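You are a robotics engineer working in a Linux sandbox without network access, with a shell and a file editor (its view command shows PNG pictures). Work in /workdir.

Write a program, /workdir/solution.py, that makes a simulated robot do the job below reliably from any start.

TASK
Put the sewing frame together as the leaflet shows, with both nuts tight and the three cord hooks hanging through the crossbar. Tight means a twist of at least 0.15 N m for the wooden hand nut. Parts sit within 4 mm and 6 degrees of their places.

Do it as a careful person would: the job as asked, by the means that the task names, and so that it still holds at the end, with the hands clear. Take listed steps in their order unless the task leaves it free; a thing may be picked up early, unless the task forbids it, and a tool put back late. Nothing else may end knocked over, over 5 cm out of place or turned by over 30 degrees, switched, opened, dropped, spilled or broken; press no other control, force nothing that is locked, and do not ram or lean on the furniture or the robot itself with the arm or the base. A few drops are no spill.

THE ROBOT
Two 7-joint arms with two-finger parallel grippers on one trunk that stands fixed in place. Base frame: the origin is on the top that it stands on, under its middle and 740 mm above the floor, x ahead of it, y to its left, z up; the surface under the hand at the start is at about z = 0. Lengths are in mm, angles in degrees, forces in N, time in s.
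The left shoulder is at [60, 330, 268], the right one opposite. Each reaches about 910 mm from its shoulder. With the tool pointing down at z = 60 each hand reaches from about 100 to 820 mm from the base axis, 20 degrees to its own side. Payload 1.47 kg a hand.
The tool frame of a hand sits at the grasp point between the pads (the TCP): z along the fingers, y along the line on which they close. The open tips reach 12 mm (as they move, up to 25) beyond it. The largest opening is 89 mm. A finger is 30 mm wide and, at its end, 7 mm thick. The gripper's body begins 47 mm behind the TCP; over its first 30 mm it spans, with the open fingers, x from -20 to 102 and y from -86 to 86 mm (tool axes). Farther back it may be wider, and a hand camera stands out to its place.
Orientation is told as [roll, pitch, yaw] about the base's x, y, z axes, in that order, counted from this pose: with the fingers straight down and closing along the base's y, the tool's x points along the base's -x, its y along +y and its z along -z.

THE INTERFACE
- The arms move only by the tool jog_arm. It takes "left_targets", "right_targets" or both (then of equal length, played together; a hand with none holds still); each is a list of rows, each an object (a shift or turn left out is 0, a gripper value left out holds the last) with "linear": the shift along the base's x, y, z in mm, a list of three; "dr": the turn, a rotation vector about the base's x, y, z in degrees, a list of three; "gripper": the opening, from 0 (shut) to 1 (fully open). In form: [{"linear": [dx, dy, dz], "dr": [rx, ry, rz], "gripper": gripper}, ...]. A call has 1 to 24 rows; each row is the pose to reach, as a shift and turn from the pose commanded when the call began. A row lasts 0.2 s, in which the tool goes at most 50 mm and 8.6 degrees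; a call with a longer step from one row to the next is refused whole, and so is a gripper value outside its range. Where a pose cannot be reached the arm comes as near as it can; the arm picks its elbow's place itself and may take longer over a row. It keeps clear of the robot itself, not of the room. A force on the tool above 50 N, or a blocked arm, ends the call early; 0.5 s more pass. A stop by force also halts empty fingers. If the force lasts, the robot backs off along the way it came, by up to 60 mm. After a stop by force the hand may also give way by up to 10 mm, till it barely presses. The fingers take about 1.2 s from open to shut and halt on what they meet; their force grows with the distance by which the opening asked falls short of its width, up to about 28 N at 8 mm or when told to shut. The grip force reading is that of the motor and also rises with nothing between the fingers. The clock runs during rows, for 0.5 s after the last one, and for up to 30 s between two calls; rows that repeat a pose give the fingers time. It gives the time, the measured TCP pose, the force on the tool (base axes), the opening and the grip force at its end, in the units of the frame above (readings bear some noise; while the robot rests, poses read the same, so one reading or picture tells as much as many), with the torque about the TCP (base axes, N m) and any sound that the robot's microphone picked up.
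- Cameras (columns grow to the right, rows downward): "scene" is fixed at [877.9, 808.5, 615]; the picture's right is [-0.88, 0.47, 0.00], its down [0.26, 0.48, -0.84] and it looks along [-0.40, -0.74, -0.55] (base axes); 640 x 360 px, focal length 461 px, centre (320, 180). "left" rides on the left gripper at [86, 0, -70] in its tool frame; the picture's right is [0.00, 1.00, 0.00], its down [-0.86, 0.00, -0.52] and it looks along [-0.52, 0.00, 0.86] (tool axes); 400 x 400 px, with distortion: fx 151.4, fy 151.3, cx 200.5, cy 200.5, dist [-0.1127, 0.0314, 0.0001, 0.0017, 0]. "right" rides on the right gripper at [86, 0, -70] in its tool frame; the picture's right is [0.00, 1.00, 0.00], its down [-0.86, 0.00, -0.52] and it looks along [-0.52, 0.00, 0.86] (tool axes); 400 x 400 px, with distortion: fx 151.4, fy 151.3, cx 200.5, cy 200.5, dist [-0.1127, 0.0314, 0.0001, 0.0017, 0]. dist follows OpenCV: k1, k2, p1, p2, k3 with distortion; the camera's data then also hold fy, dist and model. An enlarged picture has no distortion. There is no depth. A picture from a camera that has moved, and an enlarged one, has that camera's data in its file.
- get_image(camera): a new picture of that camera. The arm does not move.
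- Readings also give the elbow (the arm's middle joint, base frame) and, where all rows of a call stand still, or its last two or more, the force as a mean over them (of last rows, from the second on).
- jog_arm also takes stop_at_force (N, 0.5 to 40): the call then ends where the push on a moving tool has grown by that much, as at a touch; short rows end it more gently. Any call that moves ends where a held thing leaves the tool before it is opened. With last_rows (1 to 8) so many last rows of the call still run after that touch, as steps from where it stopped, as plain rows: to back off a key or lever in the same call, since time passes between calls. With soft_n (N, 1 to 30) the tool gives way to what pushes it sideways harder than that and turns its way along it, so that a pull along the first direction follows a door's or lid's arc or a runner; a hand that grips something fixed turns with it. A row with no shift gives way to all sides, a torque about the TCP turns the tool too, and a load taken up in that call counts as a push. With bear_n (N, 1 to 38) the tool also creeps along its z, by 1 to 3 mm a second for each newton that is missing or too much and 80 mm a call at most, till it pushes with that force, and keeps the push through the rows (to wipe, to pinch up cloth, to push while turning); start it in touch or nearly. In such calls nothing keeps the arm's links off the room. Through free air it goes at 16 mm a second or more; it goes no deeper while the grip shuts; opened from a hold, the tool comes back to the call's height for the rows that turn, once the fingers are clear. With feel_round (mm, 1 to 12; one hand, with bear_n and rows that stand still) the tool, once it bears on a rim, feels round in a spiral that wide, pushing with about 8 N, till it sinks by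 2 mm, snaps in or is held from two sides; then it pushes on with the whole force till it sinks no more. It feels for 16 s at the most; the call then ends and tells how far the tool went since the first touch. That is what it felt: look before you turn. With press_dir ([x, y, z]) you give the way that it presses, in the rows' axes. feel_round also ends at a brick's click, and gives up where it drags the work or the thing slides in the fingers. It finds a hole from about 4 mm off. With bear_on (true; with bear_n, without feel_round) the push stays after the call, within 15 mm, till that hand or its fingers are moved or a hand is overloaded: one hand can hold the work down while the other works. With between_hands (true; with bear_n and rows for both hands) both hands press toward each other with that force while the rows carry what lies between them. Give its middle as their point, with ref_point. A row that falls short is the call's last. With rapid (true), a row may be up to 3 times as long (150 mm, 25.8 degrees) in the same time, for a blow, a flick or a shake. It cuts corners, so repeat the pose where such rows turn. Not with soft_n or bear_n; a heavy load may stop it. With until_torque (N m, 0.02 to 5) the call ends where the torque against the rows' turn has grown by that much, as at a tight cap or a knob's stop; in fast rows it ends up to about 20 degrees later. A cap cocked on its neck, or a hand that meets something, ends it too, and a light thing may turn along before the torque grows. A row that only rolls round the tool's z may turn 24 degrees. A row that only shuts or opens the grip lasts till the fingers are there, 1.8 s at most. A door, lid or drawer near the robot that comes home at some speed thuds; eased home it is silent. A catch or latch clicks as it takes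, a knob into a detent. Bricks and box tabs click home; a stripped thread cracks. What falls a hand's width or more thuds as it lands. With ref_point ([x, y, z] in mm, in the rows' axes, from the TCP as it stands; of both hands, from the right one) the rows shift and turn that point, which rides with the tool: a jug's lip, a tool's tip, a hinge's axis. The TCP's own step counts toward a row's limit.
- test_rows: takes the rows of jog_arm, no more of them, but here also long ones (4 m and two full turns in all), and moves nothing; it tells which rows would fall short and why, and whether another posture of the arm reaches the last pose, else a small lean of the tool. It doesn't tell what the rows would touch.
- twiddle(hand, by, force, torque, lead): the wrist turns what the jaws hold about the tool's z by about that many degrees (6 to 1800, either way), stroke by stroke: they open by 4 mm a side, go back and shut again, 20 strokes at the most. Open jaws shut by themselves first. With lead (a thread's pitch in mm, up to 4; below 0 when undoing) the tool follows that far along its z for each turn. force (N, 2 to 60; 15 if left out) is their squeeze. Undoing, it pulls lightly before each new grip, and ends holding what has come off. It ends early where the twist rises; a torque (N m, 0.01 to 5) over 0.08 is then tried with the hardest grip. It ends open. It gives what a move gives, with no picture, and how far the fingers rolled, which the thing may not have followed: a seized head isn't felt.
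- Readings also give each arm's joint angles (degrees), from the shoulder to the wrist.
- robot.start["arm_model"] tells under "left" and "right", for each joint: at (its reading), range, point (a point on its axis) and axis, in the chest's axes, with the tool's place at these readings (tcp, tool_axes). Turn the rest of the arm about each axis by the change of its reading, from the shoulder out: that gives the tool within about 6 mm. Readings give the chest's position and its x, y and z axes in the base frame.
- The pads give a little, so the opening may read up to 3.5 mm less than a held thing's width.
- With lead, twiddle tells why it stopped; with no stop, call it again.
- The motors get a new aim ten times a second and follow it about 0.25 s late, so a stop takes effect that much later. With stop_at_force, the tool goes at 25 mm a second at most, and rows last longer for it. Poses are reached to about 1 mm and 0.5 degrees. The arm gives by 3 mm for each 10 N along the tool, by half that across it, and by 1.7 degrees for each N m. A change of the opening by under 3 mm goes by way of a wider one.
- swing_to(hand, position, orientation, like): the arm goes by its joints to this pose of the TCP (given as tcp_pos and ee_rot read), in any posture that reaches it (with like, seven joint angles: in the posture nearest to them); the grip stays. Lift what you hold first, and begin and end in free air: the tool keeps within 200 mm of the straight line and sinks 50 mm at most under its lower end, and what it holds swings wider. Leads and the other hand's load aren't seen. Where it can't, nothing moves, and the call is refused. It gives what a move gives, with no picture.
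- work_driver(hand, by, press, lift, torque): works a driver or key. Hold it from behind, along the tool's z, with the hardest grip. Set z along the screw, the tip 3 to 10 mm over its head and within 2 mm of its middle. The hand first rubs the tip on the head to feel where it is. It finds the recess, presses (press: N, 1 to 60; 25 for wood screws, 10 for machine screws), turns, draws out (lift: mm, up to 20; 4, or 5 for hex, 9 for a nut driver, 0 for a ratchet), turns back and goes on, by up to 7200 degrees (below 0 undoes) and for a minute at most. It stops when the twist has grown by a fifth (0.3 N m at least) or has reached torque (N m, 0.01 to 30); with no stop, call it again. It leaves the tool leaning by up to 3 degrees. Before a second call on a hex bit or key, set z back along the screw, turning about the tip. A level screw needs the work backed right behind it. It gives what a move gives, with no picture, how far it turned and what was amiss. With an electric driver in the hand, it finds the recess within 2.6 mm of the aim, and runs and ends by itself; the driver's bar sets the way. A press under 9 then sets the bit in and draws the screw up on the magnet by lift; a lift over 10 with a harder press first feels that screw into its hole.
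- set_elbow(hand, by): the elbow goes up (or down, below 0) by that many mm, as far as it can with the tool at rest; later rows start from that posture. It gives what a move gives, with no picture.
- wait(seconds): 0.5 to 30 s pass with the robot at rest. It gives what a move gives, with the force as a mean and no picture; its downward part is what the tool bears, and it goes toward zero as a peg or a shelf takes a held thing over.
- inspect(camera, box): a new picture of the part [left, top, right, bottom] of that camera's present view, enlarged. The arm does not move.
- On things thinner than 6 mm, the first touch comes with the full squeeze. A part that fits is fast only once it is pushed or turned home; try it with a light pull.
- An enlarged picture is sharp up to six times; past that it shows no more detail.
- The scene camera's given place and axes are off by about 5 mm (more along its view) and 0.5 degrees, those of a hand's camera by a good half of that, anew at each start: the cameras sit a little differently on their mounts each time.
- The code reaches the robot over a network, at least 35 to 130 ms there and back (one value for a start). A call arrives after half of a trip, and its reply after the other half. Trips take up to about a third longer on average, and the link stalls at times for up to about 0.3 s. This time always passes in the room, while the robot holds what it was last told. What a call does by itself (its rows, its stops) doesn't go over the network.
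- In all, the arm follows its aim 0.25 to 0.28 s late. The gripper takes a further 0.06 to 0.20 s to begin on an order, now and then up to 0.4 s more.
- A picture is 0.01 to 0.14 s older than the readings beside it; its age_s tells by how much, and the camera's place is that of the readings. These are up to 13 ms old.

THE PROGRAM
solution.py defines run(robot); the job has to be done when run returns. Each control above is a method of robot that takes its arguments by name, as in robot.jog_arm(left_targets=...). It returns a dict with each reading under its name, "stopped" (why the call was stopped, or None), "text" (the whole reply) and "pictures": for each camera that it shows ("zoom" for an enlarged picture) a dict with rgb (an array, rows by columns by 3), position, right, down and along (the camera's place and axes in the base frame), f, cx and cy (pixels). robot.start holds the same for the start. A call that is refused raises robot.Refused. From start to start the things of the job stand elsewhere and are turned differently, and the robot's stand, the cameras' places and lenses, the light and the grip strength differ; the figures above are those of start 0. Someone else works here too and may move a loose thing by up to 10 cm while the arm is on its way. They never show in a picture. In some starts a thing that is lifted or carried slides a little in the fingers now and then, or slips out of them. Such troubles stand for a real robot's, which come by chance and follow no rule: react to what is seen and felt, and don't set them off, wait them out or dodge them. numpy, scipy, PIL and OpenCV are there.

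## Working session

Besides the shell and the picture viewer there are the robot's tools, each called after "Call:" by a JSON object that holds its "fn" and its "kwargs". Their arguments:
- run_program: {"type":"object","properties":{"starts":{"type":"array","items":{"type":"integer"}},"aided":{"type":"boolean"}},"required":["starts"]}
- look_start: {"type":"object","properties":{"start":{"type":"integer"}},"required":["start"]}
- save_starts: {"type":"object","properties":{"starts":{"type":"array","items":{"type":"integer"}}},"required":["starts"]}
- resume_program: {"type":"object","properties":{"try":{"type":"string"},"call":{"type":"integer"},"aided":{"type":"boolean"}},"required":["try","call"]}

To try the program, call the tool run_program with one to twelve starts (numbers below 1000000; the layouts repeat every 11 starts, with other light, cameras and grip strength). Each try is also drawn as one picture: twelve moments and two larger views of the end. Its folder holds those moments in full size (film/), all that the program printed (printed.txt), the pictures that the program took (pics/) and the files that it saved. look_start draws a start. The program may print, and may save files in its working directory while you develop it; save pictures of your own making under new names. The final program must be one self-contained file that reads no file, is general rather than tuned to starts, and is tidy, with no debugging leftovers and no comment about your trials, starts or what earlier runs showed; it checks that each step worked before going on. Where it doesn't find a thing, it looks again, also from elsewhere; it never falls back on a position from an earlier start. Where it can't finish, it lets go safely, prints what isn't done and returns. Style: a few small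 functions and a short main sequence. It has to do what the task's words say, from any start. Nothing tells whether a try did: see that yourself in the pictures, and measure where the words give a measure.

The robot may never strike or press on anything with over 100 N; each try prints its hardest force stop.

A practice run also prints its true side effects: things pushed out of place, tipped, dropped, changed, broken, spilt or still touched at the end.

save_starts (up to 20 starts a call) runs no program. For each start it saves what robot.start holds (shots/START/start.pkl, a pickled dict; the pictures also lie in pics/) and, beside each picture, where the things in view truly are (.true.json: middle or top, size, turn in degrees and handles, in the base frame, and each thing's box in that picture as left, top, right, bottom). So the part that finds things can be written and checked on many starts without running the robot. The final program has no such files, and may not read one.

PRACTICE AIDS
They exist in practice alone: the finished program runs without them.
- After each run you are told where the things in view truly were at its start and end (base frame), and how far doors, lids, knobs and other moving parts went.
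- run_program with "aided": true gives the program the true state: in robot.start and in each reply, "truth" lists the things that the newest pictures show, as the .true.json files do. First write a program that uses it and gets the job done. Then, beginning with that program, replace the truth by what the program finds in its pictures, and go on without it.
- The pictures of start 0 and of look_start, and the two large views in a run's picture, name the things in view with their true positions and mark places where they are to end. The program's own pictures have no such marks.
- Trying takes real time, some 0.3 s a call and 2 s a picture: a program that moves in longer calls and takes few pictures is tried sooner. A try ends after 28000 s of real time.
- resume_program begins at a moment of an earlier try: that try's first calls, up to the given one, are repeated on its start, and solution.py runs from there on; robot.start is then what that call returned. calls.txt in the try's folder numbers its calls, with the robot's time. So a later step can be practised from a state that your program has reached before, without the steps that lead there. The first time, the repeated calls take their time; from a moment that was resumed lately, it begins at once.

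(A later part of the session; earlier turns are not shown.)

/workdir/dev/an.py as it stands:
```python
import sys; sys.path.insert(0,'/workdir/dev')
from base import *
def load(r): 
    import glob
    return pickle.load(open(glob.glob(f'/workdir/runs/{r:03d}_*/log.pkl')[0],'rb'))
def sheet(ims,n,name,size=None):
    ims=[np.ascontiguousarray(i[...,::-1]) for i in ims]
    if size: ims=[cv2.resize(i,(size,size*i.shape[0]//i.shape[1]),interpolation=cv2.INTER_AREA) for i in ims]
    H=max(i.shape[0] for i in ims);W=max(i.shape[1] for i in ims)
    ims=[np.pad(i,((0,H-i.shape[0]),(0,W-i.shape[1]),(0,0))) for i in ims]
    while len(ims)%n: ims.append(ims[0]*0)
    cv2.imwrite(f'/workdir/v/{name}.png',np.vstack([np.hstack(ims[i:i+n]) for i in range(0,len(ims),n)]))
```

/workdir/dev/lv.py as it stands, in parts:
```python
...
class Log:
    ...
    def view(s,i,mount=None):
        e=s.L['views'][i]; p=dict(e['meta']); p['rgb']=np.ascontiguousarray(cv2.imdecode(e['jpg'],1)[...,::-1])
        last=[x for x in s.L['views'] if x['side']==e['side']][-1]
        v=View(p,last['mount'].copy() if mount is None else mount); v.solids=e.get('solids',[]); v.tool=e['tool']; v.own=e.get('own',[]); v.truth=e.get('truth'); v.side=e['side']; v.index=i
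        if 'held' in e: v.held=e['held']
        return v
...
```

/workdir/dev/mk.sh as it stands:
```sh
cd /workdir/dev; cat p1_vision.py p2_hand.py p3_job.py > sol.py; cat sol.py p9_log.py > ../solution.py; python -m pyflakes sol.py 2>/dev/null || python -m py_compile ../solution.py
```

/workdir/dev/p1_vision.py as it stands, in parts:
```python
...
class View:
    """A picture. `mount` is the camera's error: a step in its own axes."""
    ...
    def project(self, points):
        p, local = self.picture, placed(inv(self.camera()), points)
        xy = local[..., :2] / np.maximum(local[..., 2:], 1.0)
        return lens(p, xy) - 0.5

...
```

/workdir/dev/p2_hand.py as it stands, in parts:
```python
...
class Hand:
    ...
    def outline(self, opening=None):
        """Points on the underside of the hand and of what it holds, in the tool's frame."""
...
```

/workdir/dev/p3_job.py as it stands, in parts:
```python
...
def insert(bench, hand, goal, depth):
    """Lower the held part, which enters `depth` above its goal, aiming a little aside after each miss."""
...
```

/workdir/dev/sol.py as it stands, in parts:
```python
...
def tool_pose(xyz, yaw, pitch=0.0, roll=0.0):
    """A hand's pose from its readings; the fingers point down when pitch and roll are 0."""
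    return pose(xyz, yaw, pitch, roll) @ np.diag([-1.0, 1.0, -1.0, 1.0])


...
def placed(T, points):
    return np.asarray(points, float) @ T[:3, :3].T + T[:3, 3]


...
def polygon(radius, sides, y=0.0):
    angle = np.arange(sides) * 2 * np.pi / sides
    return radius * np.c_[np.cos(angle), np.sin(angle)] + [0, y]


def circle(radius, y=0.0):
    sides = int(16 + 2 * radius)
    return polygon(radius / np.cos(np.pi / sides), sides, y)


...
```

Call:
{"fn": "resume_program", "kwargs": {"try": "022_start1", "call": 321}}

```text
start 1: the program ran to its end; ended at 813 s after 5 calls; force stops 0; side effects: none; picture: runs/023_start1/film.png
truly, at the start (base frame, mm): upright middle [388.0, -358.0, 121.0], turned 90.0 degrees; upright middle [388.0, -278.0, 121.0], turned 90.0 degrees; collar middle [513.0, -358.0, 18.0], turned 90.0 degrees; collar middle [513.0, -278.0, 18.0], turned 90.0 degrees; crossbar middle [538.0, -73.0, 27.0], turned 90.0 degrees; cord hook middle [353.0, 127.0, 57.0], turned 90.0 degrees; cord hook middle [353.0, 172.0, 57.0], turned 90.0 degrees; cord hook middle [353.0, 217.0, 57.0], turned 90.0 degrees; fence strip middle [538.0, 172.0, 23.0], turned 90.0 degrees; wooden hand nut middle [453.0, 132.0, 20.0], turned 90.0 degrees; wooden hand nut middle [453.0, 212.0, 20.0], turned 90.0 degrees; frame bed middle [398.0, -73.0, 30.0], turned 90.0 degrees; green work board middle [448.0, -73.0, 38.0], turned 90.0 degrees; leaflet middle [171.0, 26.0, 133.0], turned 90.0 degrees
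truly, at the end (base frame, mm): upright middle [433.0, -185.0, 125.0], turned 89.0 degrees; upright middle [433.0, 39.0, 125.0], turned 88.0 degrees; crossbar middle [433.0, -73.0, 201.0], turned 90.0 degrees; cord hook middle [571.0, -155.0, 19.0], turned -159.0 degrees; cord hook middle [353.0, 172.0, 57.0], turned 90.0 degrees; cord hook middle [353.0, 217.0, 57.0], turned 90.0 degrees; fence strip middle [433.0, -73.0, 50.0], turned 90.0 degrees; wooden hand nut middle [433.0, 39.0, 216.0], turned 76.0 degrees; green work board middle [448.0, -73.0, 38.0], turned 90.0 degrees; frame bed middle [398.0, -73.0, 30.0], turned 90.0 degrees; leaflet middle [172.0, 26.0, 133.0], turned 90.0 degrees
{'right_tcp_pos': [572.5, -156.6, 63.5], 'right_ee_rot': [0.1, -8.8, 112.1], 'right_contact_force': [0.7, 0.6, 0.5], 'right_torque': [0.01, 0.0, 0.0], 'right_width': 22.8, 'right_gripper_force': 0.1, 'right_joint angles': [16.8, 26.7, -1.0, 109.9, 13.0, 45.2, 74.5], 'right_elbow': [233.5, -278.9, 505.8]}
time: 810.9
left_tcp_pos: [389.1, 400.1, 340.2]
left_ee_rot: [-0.2, 0.0, -179.8]
left_contact_force: [0.3, 0.0, -0.1]
left_torque: [0.02, 0.0, 0.02]
left_width: 49.7
left_gripper_force: 0.0
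left_joint angles: [11.3, -29.2, -17.4, 124.4, -8.6, 83.8, -2.9]
left_elbow: [-37.7, 364.7, 549.0]
right_tcp_pos: [572.4, -157.9, 54.3]
right_ee_rot: [0.1, -8.8, 112.1]
right_contact_force: [0.1, -0.3, -0.1]
right_torque: [0.0, -0.02, 0.02]
right_width: 22.8
right_gripper_force: 0.1
right_joint angles: [16.7, 27.6, -0.9, 110.2, 13.2, 44.1, 74.1]
right_elbow: [235.5, -277.3, 503.8]
right joints allow a turn about the tool's z of: [130.0, -290.0]
chest position: [-0.2, 0.0, 268.0]
chest axes: [[1.0, 0.0, 0.0], [0.0, 1.0, 0.0], [0.0, 0.0, 1.0]]
[607.2 133.5 273.4] [-0.5184  0.8036 -0.2924]
```

```bash
cd /workdir; cat > solution.py <<'E'
import numpy as np, cv2
def run(robot):
    r=robot.jog_arm(right_targets=[{"linear":[0,0,-1.0*(i+1)]} for i in range(24)],stop_at_force=6)
    print(r['stopped'],r['right_tcp_pos'],r['right_torque'],r['right_joint angles'],r['right_elbow'])
    a=robot.inspect(camera='scene',box=[230,0,430,200])['pictures']['zoom']['rgb']; cv2.imwrite('za.png',a[...,::-1])
    robot.swing_to(hand='left',position=[560,230,300],orientation=[60,0,180])
    r=robot.get_image(camera='left'); cv2.imwrite('zb.png',r['pictures']['left']['rgb'][...,::-1])
    p=r['pictures']['left']; print(p['position'],p['along'])
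    a=robot.inspect(camera='left',box=[100,100,340,340])['pictures']['zoom']['rgb']; cv2.imwrite('zc.png',a[...,::-1])
    print(robot.start.get('arm_model'))
E
```

```text
(no output)
```

Call:
{"fn": "resume_program", "kwargs": {"try": "022_start1", "call": 321}}

```text
start 1: the program ran to its end; ended at 816 s after 5 calls; force stops 0; side effects: green board is still touched; sewing leaflet is still touched; picture: runs/024_start1/film.png
truly, at the start (base frame, mm): upright middle [388.0, -358.0, 121.0], turned 90.0 degrees; upright middle [388.0, -278.0, 121.0], turned 90.0 degrees; collar middle [513.0, -358.0, 18.0], turned 90.0 degrees; collar middle [513.0, -278.0, 18.0], turned 90.0 degrees; crossbar middle [538.0, -73.0, 27.0], turned 90.0 degrees; cord hook middle [353.0, 127.0, 57.0], turned 90.0 degrees; cord hook middle [353.0, 172.0, 57.0], turned 90.0 degrees; cord hook middle [353.0, 217.0, 57.0], turned 90.0 degrees; fence strip middle [538.0, 172.0, 23.0], turned 90.0 degrees; wooden hand nut middle [453.0, 132.0, 20.0], turned 90.0 degrees; wooden hand nut middle [453.0, 212.0, 20.0], turned 90.0 degrees; frame bed middle [398.0, -73.0, 30.0], turned 90.0 degrees; green work board middle [448.0, -73.0, 38.0], turned 90.0 degrees; leaflet middle [171.0, 26.0, 133.0], turned 90.0 degrees
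truly, at the end (base frame, mm): upright middle [433.0, -185.0, 125.0], turned 89.0 degrees; upright middle [433.0, 39.0, 125.0], turned 88.0 degrees; collar middle [433.0, -185.0, 188.0], turned 87.0 degrees; collar middle [433.0, 38.0, 188.0], turned 89.0 degrees; crossbar middle [433.0, -73.0, 201.0], turned 90.0 degrees; cord hook middle [571.0, -155.0, 19.0], turned -159.0 degrees; cord hook middle [353.0, 172.0, 57.0], turned 90.0 degrees; cord hook middle [353.0, 217.0, 57.0], turned 90.0 degrees; fence strip middle [433.0, -73.0, 50.0], turned 90.0 degrees; wooden hand nut middle [433.0, -185.0, 216.0], turned 137.0 degrees; wooden hand nut middle [433.0, 39.0, 216.0], turned 76.0 degrees; green work board middle [448.0, -73.0, 38.0], turned 90.0 degrees; frame bed middle [398.0, -73.0, 30.0], turned 90.0 degrees; leaflet middle [193.0, 20.0, 136.0], turned 87.0 degrees
stopped in row 23 (right hand): the force on the tool changed by as much as was asked; the commanded pose now lies on the row's line, as far along as the tool got [572.5, -158.0, 44.7] [-0.01, 0.04, -0.05] [16.7, 28.7, -0.8, 110.3, 13.5, 42.9, 73.7] [238.1, -277.3, 499.7]
[647.1 290.8 335.2] [-0.5147 -0.7426 -0.4286]
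{'left': {'at': [37.88, -15.63, -1.33, 112.74, -0.36, 82.89, -143.32], 'range': [[-175.0, 175.0], [-116.0, 118.0], [-175.0, 175.0], [-3.0, 181.0], [-175.0, 175.0], [-95.0, 178.0], [-175.0, 175.0]], 'point': [[60.0, 330.0, 0.0], [60.0, 330.0, 0.0], [-2.3, 378.5, 282.2], [38.3, 348.4, 296.3], [319.0, 140.2, 330.9], [319.0, 140.2, 330.9], [380.0, 94.8, 233.9]], 'axis': [[0.0, 0.0, -1.0], [0.6141, 0.7893, 0.0], [0.2127, -0.1655, -0.963], [0.5963, 0.8027, -0.0062], [-0.7961, 0.5923, 0.1238], [0.5969, 0.8023, 0.0], [0.0, 0.0, 1.0]], 'slides': [False, False, False, False, False, False, False], 'tcp': [380.0, 94.8, 84.1], 'tool_axes': [[-1.0, -0.0005, 0.0], [-0.0005, 1.0, 0.0], [0.0, 0.0, -1.0]]}, 'right': {'at': [73.64, -43.88, -43.72, 130.41, -28.82, 85.05, -138.23], 'range': [[-175.0, 175.0], [-116.0, 118.0], [-175.0, 175.0], [-3.0, 181.0], [-175.0, 175.0], [-95.0, 178.0], [-175.0, 175.0]], 'point': [[60.0, -330.0, 0.0], [60.0, -330.0, 0.0], [2.8, -524.9, 211.2], [45.3, -508.8, 237.5], [329.1, -305.5, 275.8], [329.1, -305.5, 275.8], [385.9, -255.0, 178.9]], 'axis': [[0.0, 0.0, 1.0], [-0.9595, 0.2817, 0.0], [-0.1952, -0.665, 0.7208], [-0.5531, 0.6816, 0.4791], [0.7433, 0.6635, -0.0858], [-0.666, 0.7459, -0.0014], [0.0012, -0.0008, -1.0]], 'slides': [False, False, False, False, False, False, False], 'tcp': [386.0, -255.1, 29.1], 'tool_axes': [[-1.0, 0.0001, -0.0012], [0.0001, 1.0, -0.0008], [0.0012, -0.0008, -1.0]]}}
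```

```bash
cd /workdir; ls runs/024_start1; python - <<'E'
import cv2,numpy as np
ims=[cv2.imread(f'/workdir/runs/024_start1/z{c}.png') for c in 'abc']
cv2.imwrite('/workdir/v/a.png',np.hstack([cv2.resize(i,(int(600*i.shape[1]/i.shape[0]),600),interpolation=cv2.INTER_CUBIC) for i in ims]))
E
```

```text
calls.txt
film
film.png
pics
printed.txt
solution.py
za.png
zb.png
zc.png
```

View /workdir/v/a.png

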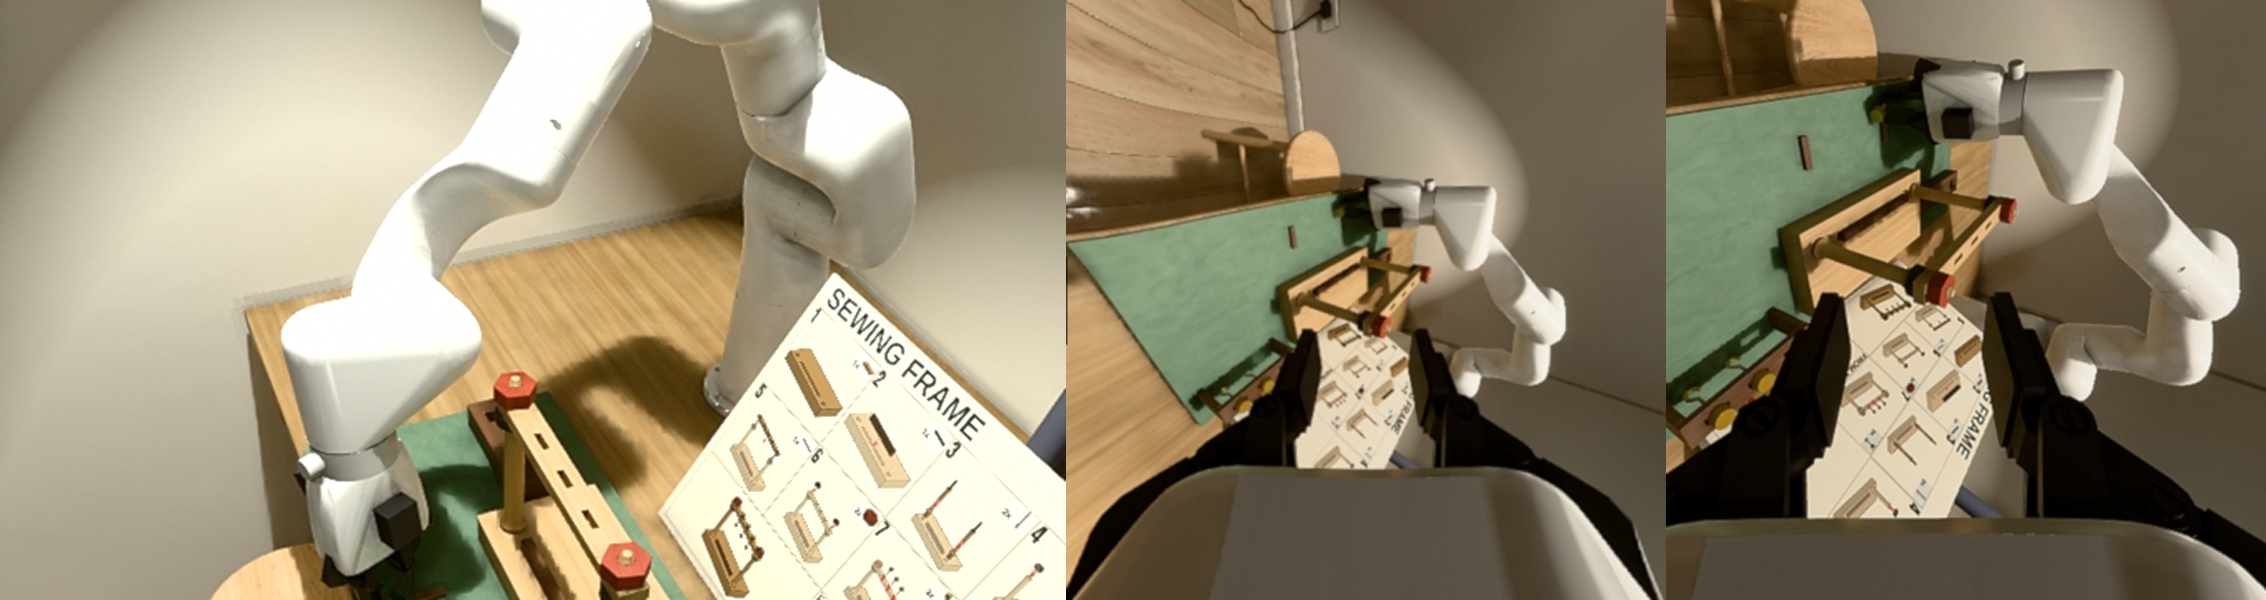

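```bash
cd /workdir/dev; cat > t24.py <<'E'
from lv import *
L=Log(22,3)
for n,k,r in L.calls:
    if 944<r['time']<966:
        rows=k.get('left_targets',[])
        print(round(r['time'],1),n,r['left_tcp_pos'],r['left_ee_rot'],r['left_contact_force'],len(rows),{a:b for a,b in k.items() if 'targets' not in a})
        if len(rows)>8: print('    ',[(np.round(x['linear']).astype(int).tolist(),round(x['dr'][2])) for x in rows[::2]])
E
python t24.py; python - <<'E'
import cv2,numpy as np
a=cv2.imread('/workdir/runs/022_start3/film/'+sorted(__import__('os').listdir('/workdir/runs/022_start3/film'))[4]); print(a.shape)
b=cv2.imread('/workdir/start0/pics/000_scene.png')
import sys; sys.path.insert(0,'/workdir/dev')
from lv import *
L=Log(21,11); ims=[L.view(i).picture['rgb'][...,::-1] for i in (48,49)]
h=lambda i:cv2.resize(i,(int(500*i.shape[1]/i.shape[0]),500),interpolation=cv2.INTER_CUBIC)
cv2.imwrite('/workdir/v/a.png',np.hstack([h(a[:,a.shape[1]//3:]),*map(h,ims)]))
E
```

```text
945.7 jog_arm [524.4, 23.1, 163.0] [-0.2, 0.0, -170.3] [-0.7, -0.4, 0.3] 12 {}
     [([0, 0, 3], 0), ([0, 0, 3], -13), ([0, 0, -17], -27), ([0, 0, -24], -40), ([0, 0, -44], -54), ([0, 0, -63], -61)]
949.0 jog_arm [520.3, 24.0, 169.3] [0.1, 9.0, -170.8] [0.0, -0.3, -0.3] 5 {}
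955.6 jog_arm [521.9, 24.1, 73.9] [0.1, 9.0, -170.7] [-0.3, 0.2, -1.0] 24 {'stop_at_force': 6}
     [([0, 0, -4], 0), ([0, 0, -12], 0), ([0, 0, -20], 0), ([0, 0, -28], 0), ([0, 0, -35], 0), ([0, 0, -43], 0), ([0, 0, -51], 0), ([0, 0, -59], 0), ([0, 0, -67], 0), ([0, 0, -75], 0), ([0, 0, -83], 0), ([0, 0, -90], 0)]
958.2 jog_arm [521.3, 24.8, 39.3] [0.1, 9.0, -170.8] [-0.9, -0.7, 2.0] 10 {'stop_at_force': 6}
     [([0, 0, -4], 0), ([0, 0, -12], 0), ([0, 0, -20], 0), ([0, 0, -28], 0), ([0, 0, -35], 0)]
959.7 jog_arm [521.5, 25.1, 38.9] [0.1, 9.0, -170.7] [1.2, 0.9, 1.8] 1 {}
964.7 jog_arm [449.8, -1.4, 379.2] [-0.1, 0.3, 90.0] [0.1, -0.2, -0.8] 22 {}
     [([0, 0, 33], 0), ([0, 0, 98], 0), ([0, 0, 163], 0), ([-10, -3, 203], -13), ([-19, -7, 233], -26), ([-29, -10, 245], -40), ([-38, -13, 244], -53), ([-48, -17, 261], -66), ([-57, -20, 301], -79), ([-67, -23, 341], -93), ([-72, -25, 341], -99)]
(400, 640, 3)
```

View /workdir/v/a.png

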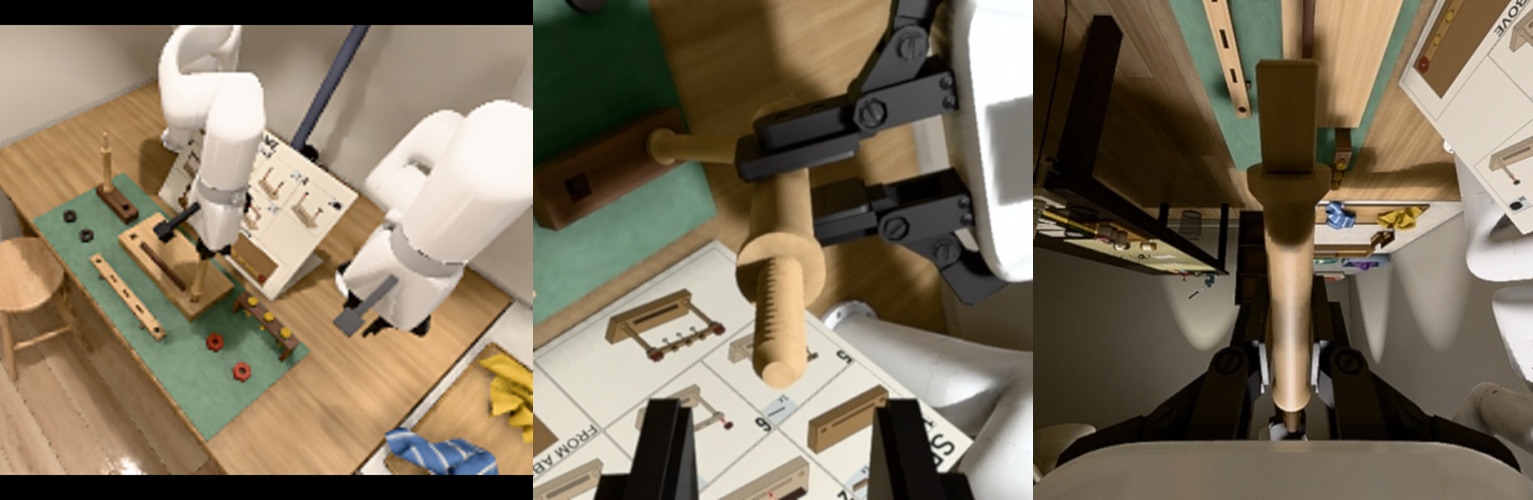

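```bash
cd /workdir; cat dev/p1_vision.py > solution.py; cat >> solution.py <<'E'

import pickle
def run(robot):
    out=[]
    robot.swing_to(hand='right',position=[420,-330,360],orientation=[0,0,180])
    for yaw in (62,152,242,332):
        r=robot.swing_to(hand='left',position=[560,330,200],orientation=[0,0,yaw])
        robot.jog_arm(left_targets=[{'gripper':0.25}])
        v=View(r['pictures']['scene'] if 'scene' in r.get('pictures',{}) else robot.start['pictures']['scene'],np.zeros(6))
        uv=v.project(np.array([560,330,280.]))
        b=[int(uv[0]-130),max(0,int(uv[1]-130)),int(uv[0]+130),max(0,int(uv[1]-130))+260]
        q=robot.inspect(camera='scene',box=b); out.append((q['pictures']['zoom'],r['left_tcp_pos'],r['left_ee_rot']))
    pickle.dump(out,open('g.pkl','wb'))
E
```

```text
(no output)
```

Call:
{"fn": "run_program", "kwargs": {"starts": [1], "aided": true}}

```text
start 1: the program crashed; ended at 7 s after 4 calls; force stops 0; side effects: none; picture: runs/025_start1/film.png
truly, at the start (base frame, mm): upright middle [388.0, -358.0, 121.0], turned 90.0 degrees; upright middle [388.0, -278.0, 121.0], turned 90.0 degrees; collar middle [513.0, -358.0, 18.0], turned 90.0 degrees; collar middle [513.0, -278.0, 18.0], turned 90.0 degrees; crossbar middle [538.0, -73.0, 27.0], turned 90.0 degrees; cord hook middle [353.0, 127.0, 57.0], turned 90.0 degrees; cord hook middle [353.0, 172.0, 57.0], turned 90.0 degrees; cord hook middle [353.0, 217.0, 57.0], turned 90.0 degrees; fence strip middle [538.0, 172.0, 23.0], turned 90.0 degrees; wooden hand nut middle [453.0, 132.0, 20.0], turned 90.0 degrees; wooden hand nut middle [453.0, 212.0, 20.0], turned 90.0 degrees; frame bed middle [398.0, -73.0, 30.0], turned 90.0 degrees; green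 work board middle [448.0, -73.0, 38.0], turned 90.0 degrees; leaflet middle [171.0, 26.0, 133.0], turned 90.0 degrees
truly, at the end (base frame, mm): upright middle [388.0, -358.0, 121.0], turned 90.0 degrees; upright middle [388.0, -278.0, 121.0], turned 90.0 degrees; collar middle [513.0, -358.0, 18.0], turned 90.0 degrees; collar middle [513.0, -278.0, 18.0], turned 90.0 degrees; crossbar middle [538.0, -73.0, 27.0], turned 90.0 degrees; cord hook middle [353.0, 127.0, 57.0], turned 90.0 degrees; cord hook middle [353.0, 172.0, 57.0], turned 90.0 degrees; cord hook middle [353.0, 217.0, 57.0], turned 90.0 degrees; fence strip middle [538.0, 172.0, 23.0], turned 90.0 degrees; wooden hand nut middle [453.0, 132.0, 20.0], turned 90.0 degrees; wooden hand nut middle [453.0, 212.0, 20.0], turned 90.0 degrees; blue paste cloth middle [267.0, 570.0, 27.0]; frame bed middle [398.0, -73.0, 30.0], turned 90.0 degrees; green work board middle [448.0, -73.0, 38.0], turned 90.0 degrees
Traceback (most recent call last):
  File "solution.py", line 479, in run
    q=robot.inspect(camera='scene',box=b); out.append((q['pictures']['zoom'],r['left_tcp_pos'],r['left_ee_rot']))
Refused: 446 is not a number from 0 to 360
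```

```bash
cd /workdir; sed -i 's/\[560,330,200\]/[560,330,290]/; s/560,330,280\./560,330,370./; s/        b=\[int.*/        t=int(np.clip(uv[1]-150,0,60)); b=[int(uv[0]-150),t,int(uv[0]+150),t+300]/' solution.py; tail -8 solution.py
```

```text
    for yaw in (62,152,242,332):
        r=robot.swing_to(hand='left',position=[560,330,290],orientation=[0,0,yaw])
        robot.jog_arm(left_targets=[{'gripper':0.25}])
        v=View(r['pictures']['scene'] if 'scene' in r.get('pictures',{}) else robot.start['pictures']['scene'],np.zeros(6))
        uv=v.project(np.array([560,330,370.]))
        t=int(np.clip(uv[1]-150,0,60)); b=[int(uv[0]-150),t,int(uv[0]+150),t+300]
        q=robot.inspect(camera='scene',box=b); out.append((q['pictures']['zoom'],r['left_tcp_pos'],r['left_ee_rot']))
    pickle.dump(out,open('g.pkl','wb'))
```

Call:
{"fn": "run_program", "kwargs": {"starts": [1], "aided": true}}

```text
start 1: the program ran to its end; ended at 16 s after 13 calls; force stops 0; side effects: none; picture: runs/026_start1/film.png
truly, at the start (base frame, mm): upright middle [388.0, -358.0, 121.0], turned 90.0 degrees; upright middle [388.0, -278.0, 121.0], turned 90.0 degrees; collar middle [513.0, -358.0, 18.0], turned 90.0 degrees; collar middle [513.0, -278.0, 18.0], turned 90.0 degrees; crossbar middle [538.0, -73.0, 27.0], turned 90.0 degrees; cord hook middle [353.0, 127.0, 57.0], turned 90.0 degrees; cord hook middle [353.0, 172.0, 57.0], turned 90.0 degrees; cord hook middle [353.0, 217.0, 57.0], turned 90.0 degrees; fence strip middle [538.0, 172.0, 23.0], turned 90.0 degrees; wooden hand nut middle [453.0, 132.0, 20.0], turned 90.0 degrees; wooden hand nut middle [453.0, 212.0, 20.0], turned 90.0 degrees; frame bed middle [398.0, -73.0, 30.0], turned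 90.0 degrees; green work board middle [448.0, -73.0, 38.0], turned 90.0 degrees; leaflet middle [171.0, 26.0, 133.0], turned 90.0 degrees
truly, at the end (base frame, mm): upright middle [388.0, -358.0, 121.0], turned 90.0 degrees; upright middle [388.0, -278.0, 121.0], turned 90.0 degrees; collar middle [513.0, -358.0, 18.0], turned 90.0 degrees; collar middle [513.0, -278.0, 18.0], turned 90.0 degrees; crossbar middle [538.0, -73.0, 27.0], turned 90.0 degrees; cord hook middle [353.0, 127.0, 57.0], turned 90.0 degrees; cord hook middle [353.0, 172.0, 57.0], turned 90.0 degrees; cord hook middle [353.0, 217.0, 57.0], turned 90.0 degrees; fence strip middle [538.0, 172.0, 23.0], turned 90.0 degrees; wooden hand nut middle [453.0, 132.0, 20.0], turned 90.0 degrees; wooden hand nut middle [453.0, 212.0, 20.0], turned 90.0 degrees; frame bed middle [398.0, -73.0, 30.0], turned 90.0 degrees; green work board middle [448.0, -73.0, 38.0], turned 90.0 degrees
```

```bash
cd /workdir/dev; cat > t25.py <<'E'
from lv import *
out=pickle.load(open('/workdir/runs/026_start1/g.pkl','rb')); ims=[]
class H(Hand):
    def __init__(s): s.part=None
for p,pos,rot in out:
    v=View(p,np.zeros(6)); T=tool_pose(pos,*rot[::-1]); im=cv2.resize(p['rgb'],None,fx=1,fy=1).copy()
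    for u in v.project(placed(T,H().outline(22))): cv2.circle(im,(int(u[0]),int(u[1])),2,(255,0,0),-1)
    for z in (-100,-150,-200):
        for u in v.project(placed(T,np.c_[polygon(48,16),np.full(16,z)])): cv2.circle(im,(int(u[0]),int(u[1])),1,(0,0,255),-1)
    ims.append(im); print(im.shape,pos,rot)
sheet(ims,4,'a',500)
E
python t25.py
```

```text
(360, 640, 3) [559.4, 331.1, 289.8] [0.0, 0.3, 61.9]
(360, 640, 3) [560.2, 329.8, 289.8] [0.1, -0.1, 152.3]
(360, 640, 3) [560.3, 330.0, 289.4] [0.2, -0.2, -117.9]
(360, 640, 3) [559.9, 330.0, 289.5] [-0.2, 0.1, -27.9]
```

View /workdir/v/a.png

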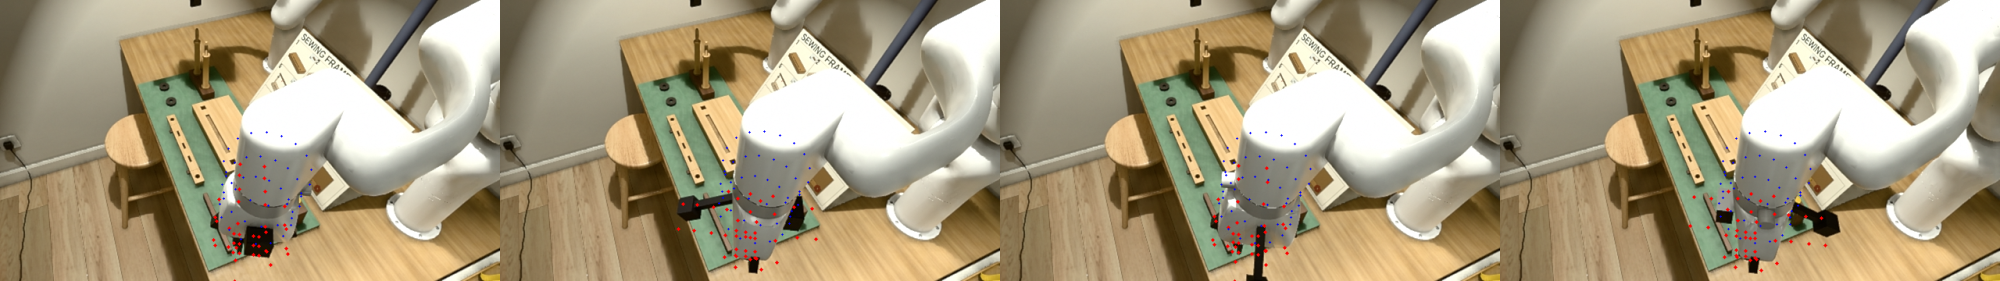

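```bash
cd /workdir/dev; sed -i 's/    ims.append(im); print.*/    ims.append(cv2.resize(im[130:360,205:435],None,fx=3,fy=3,interpolation=cv2.INTER_CUBIC))/' t25.py; python t25.py
```

```text
(no output)
```

View /workdir/v/a.png

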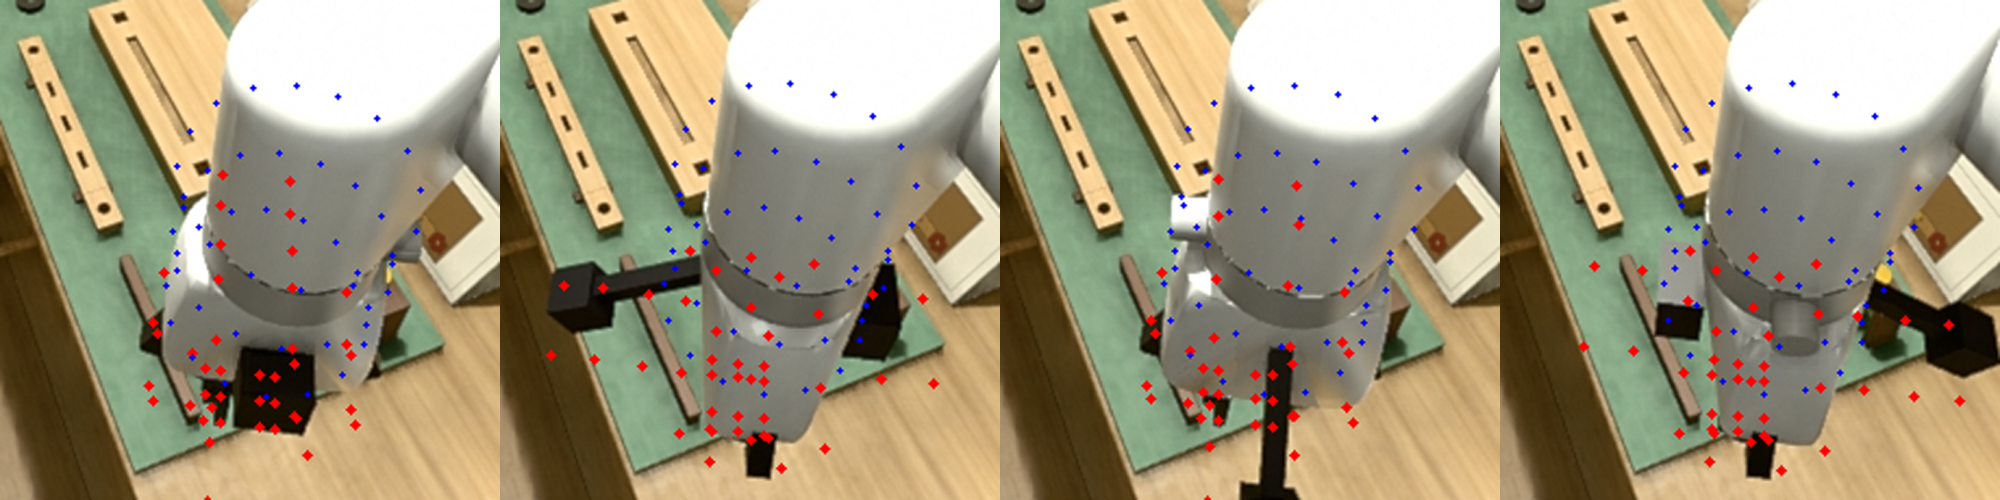

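```bash
cd /workdir/dev; for k in fence upright collar crossbar hand cord; do echo -n "$k: "; cat /workdir/runs/0{16,17,21,22}_start*/trace.txt | awk -v k=$k '/====/{c=$5} /lowered True/&&c==k{print $6}' | sort -n | awk '{a[NR]=$1} END{print NR, a[1], a[2], a[int(NR/2)], a[NR-5],a[NR-4],a[NR-3],a[NR-2], a[NR-1], a[NR]}'; done; sh mk.sh; awk 'length>120{print FILENAME": "FNR": "$0}' p1_vision.py p2_hand.py p3_job.py
```

```text
fence: 22 -5.2 -0.4 0.5 0.8 0.8 0.9 2.7 3.1 3.8
upright: 48 -3.2 -2.1 0.3 1.0 1.9 2.1 2.5 2.6 3.2
collar: 36 -1.7 -1.6 -0.6 -0.1 -0.1 0.0 0.1 0.1 0.5
crossbar: 18 -0.6 -0.6 -0.3 -0.2 0.0 0.0 0.2 0.8 1.1
hand: 36 -2.0 -1.4 -0.3 0.3 0.4 0.6 0.7 0.8 1.1
cord: 44 -1.9 -1.8 -0.6 0.2 0.6 0.6 0.7 1.7 2.4
p3_job.py: 210:             view = self.look(hand, part, placed(pose(centre), box((384, 384, 0) if part.kind is BED else (240, 240, 0))), 40)
p3_job.py: 236:             if score > kind.sure + 0.04 * bool(kind.stands) and has_tint(views[0], kind, T) and self.is_vacant(Part(kind, T), T):
p3_job.py: 345:         clear = max(placed(before, part.corners())[:, 2].max() + TIP - T[2, 3], bench.lift_needed(hand, T, 3, opening, part))
```

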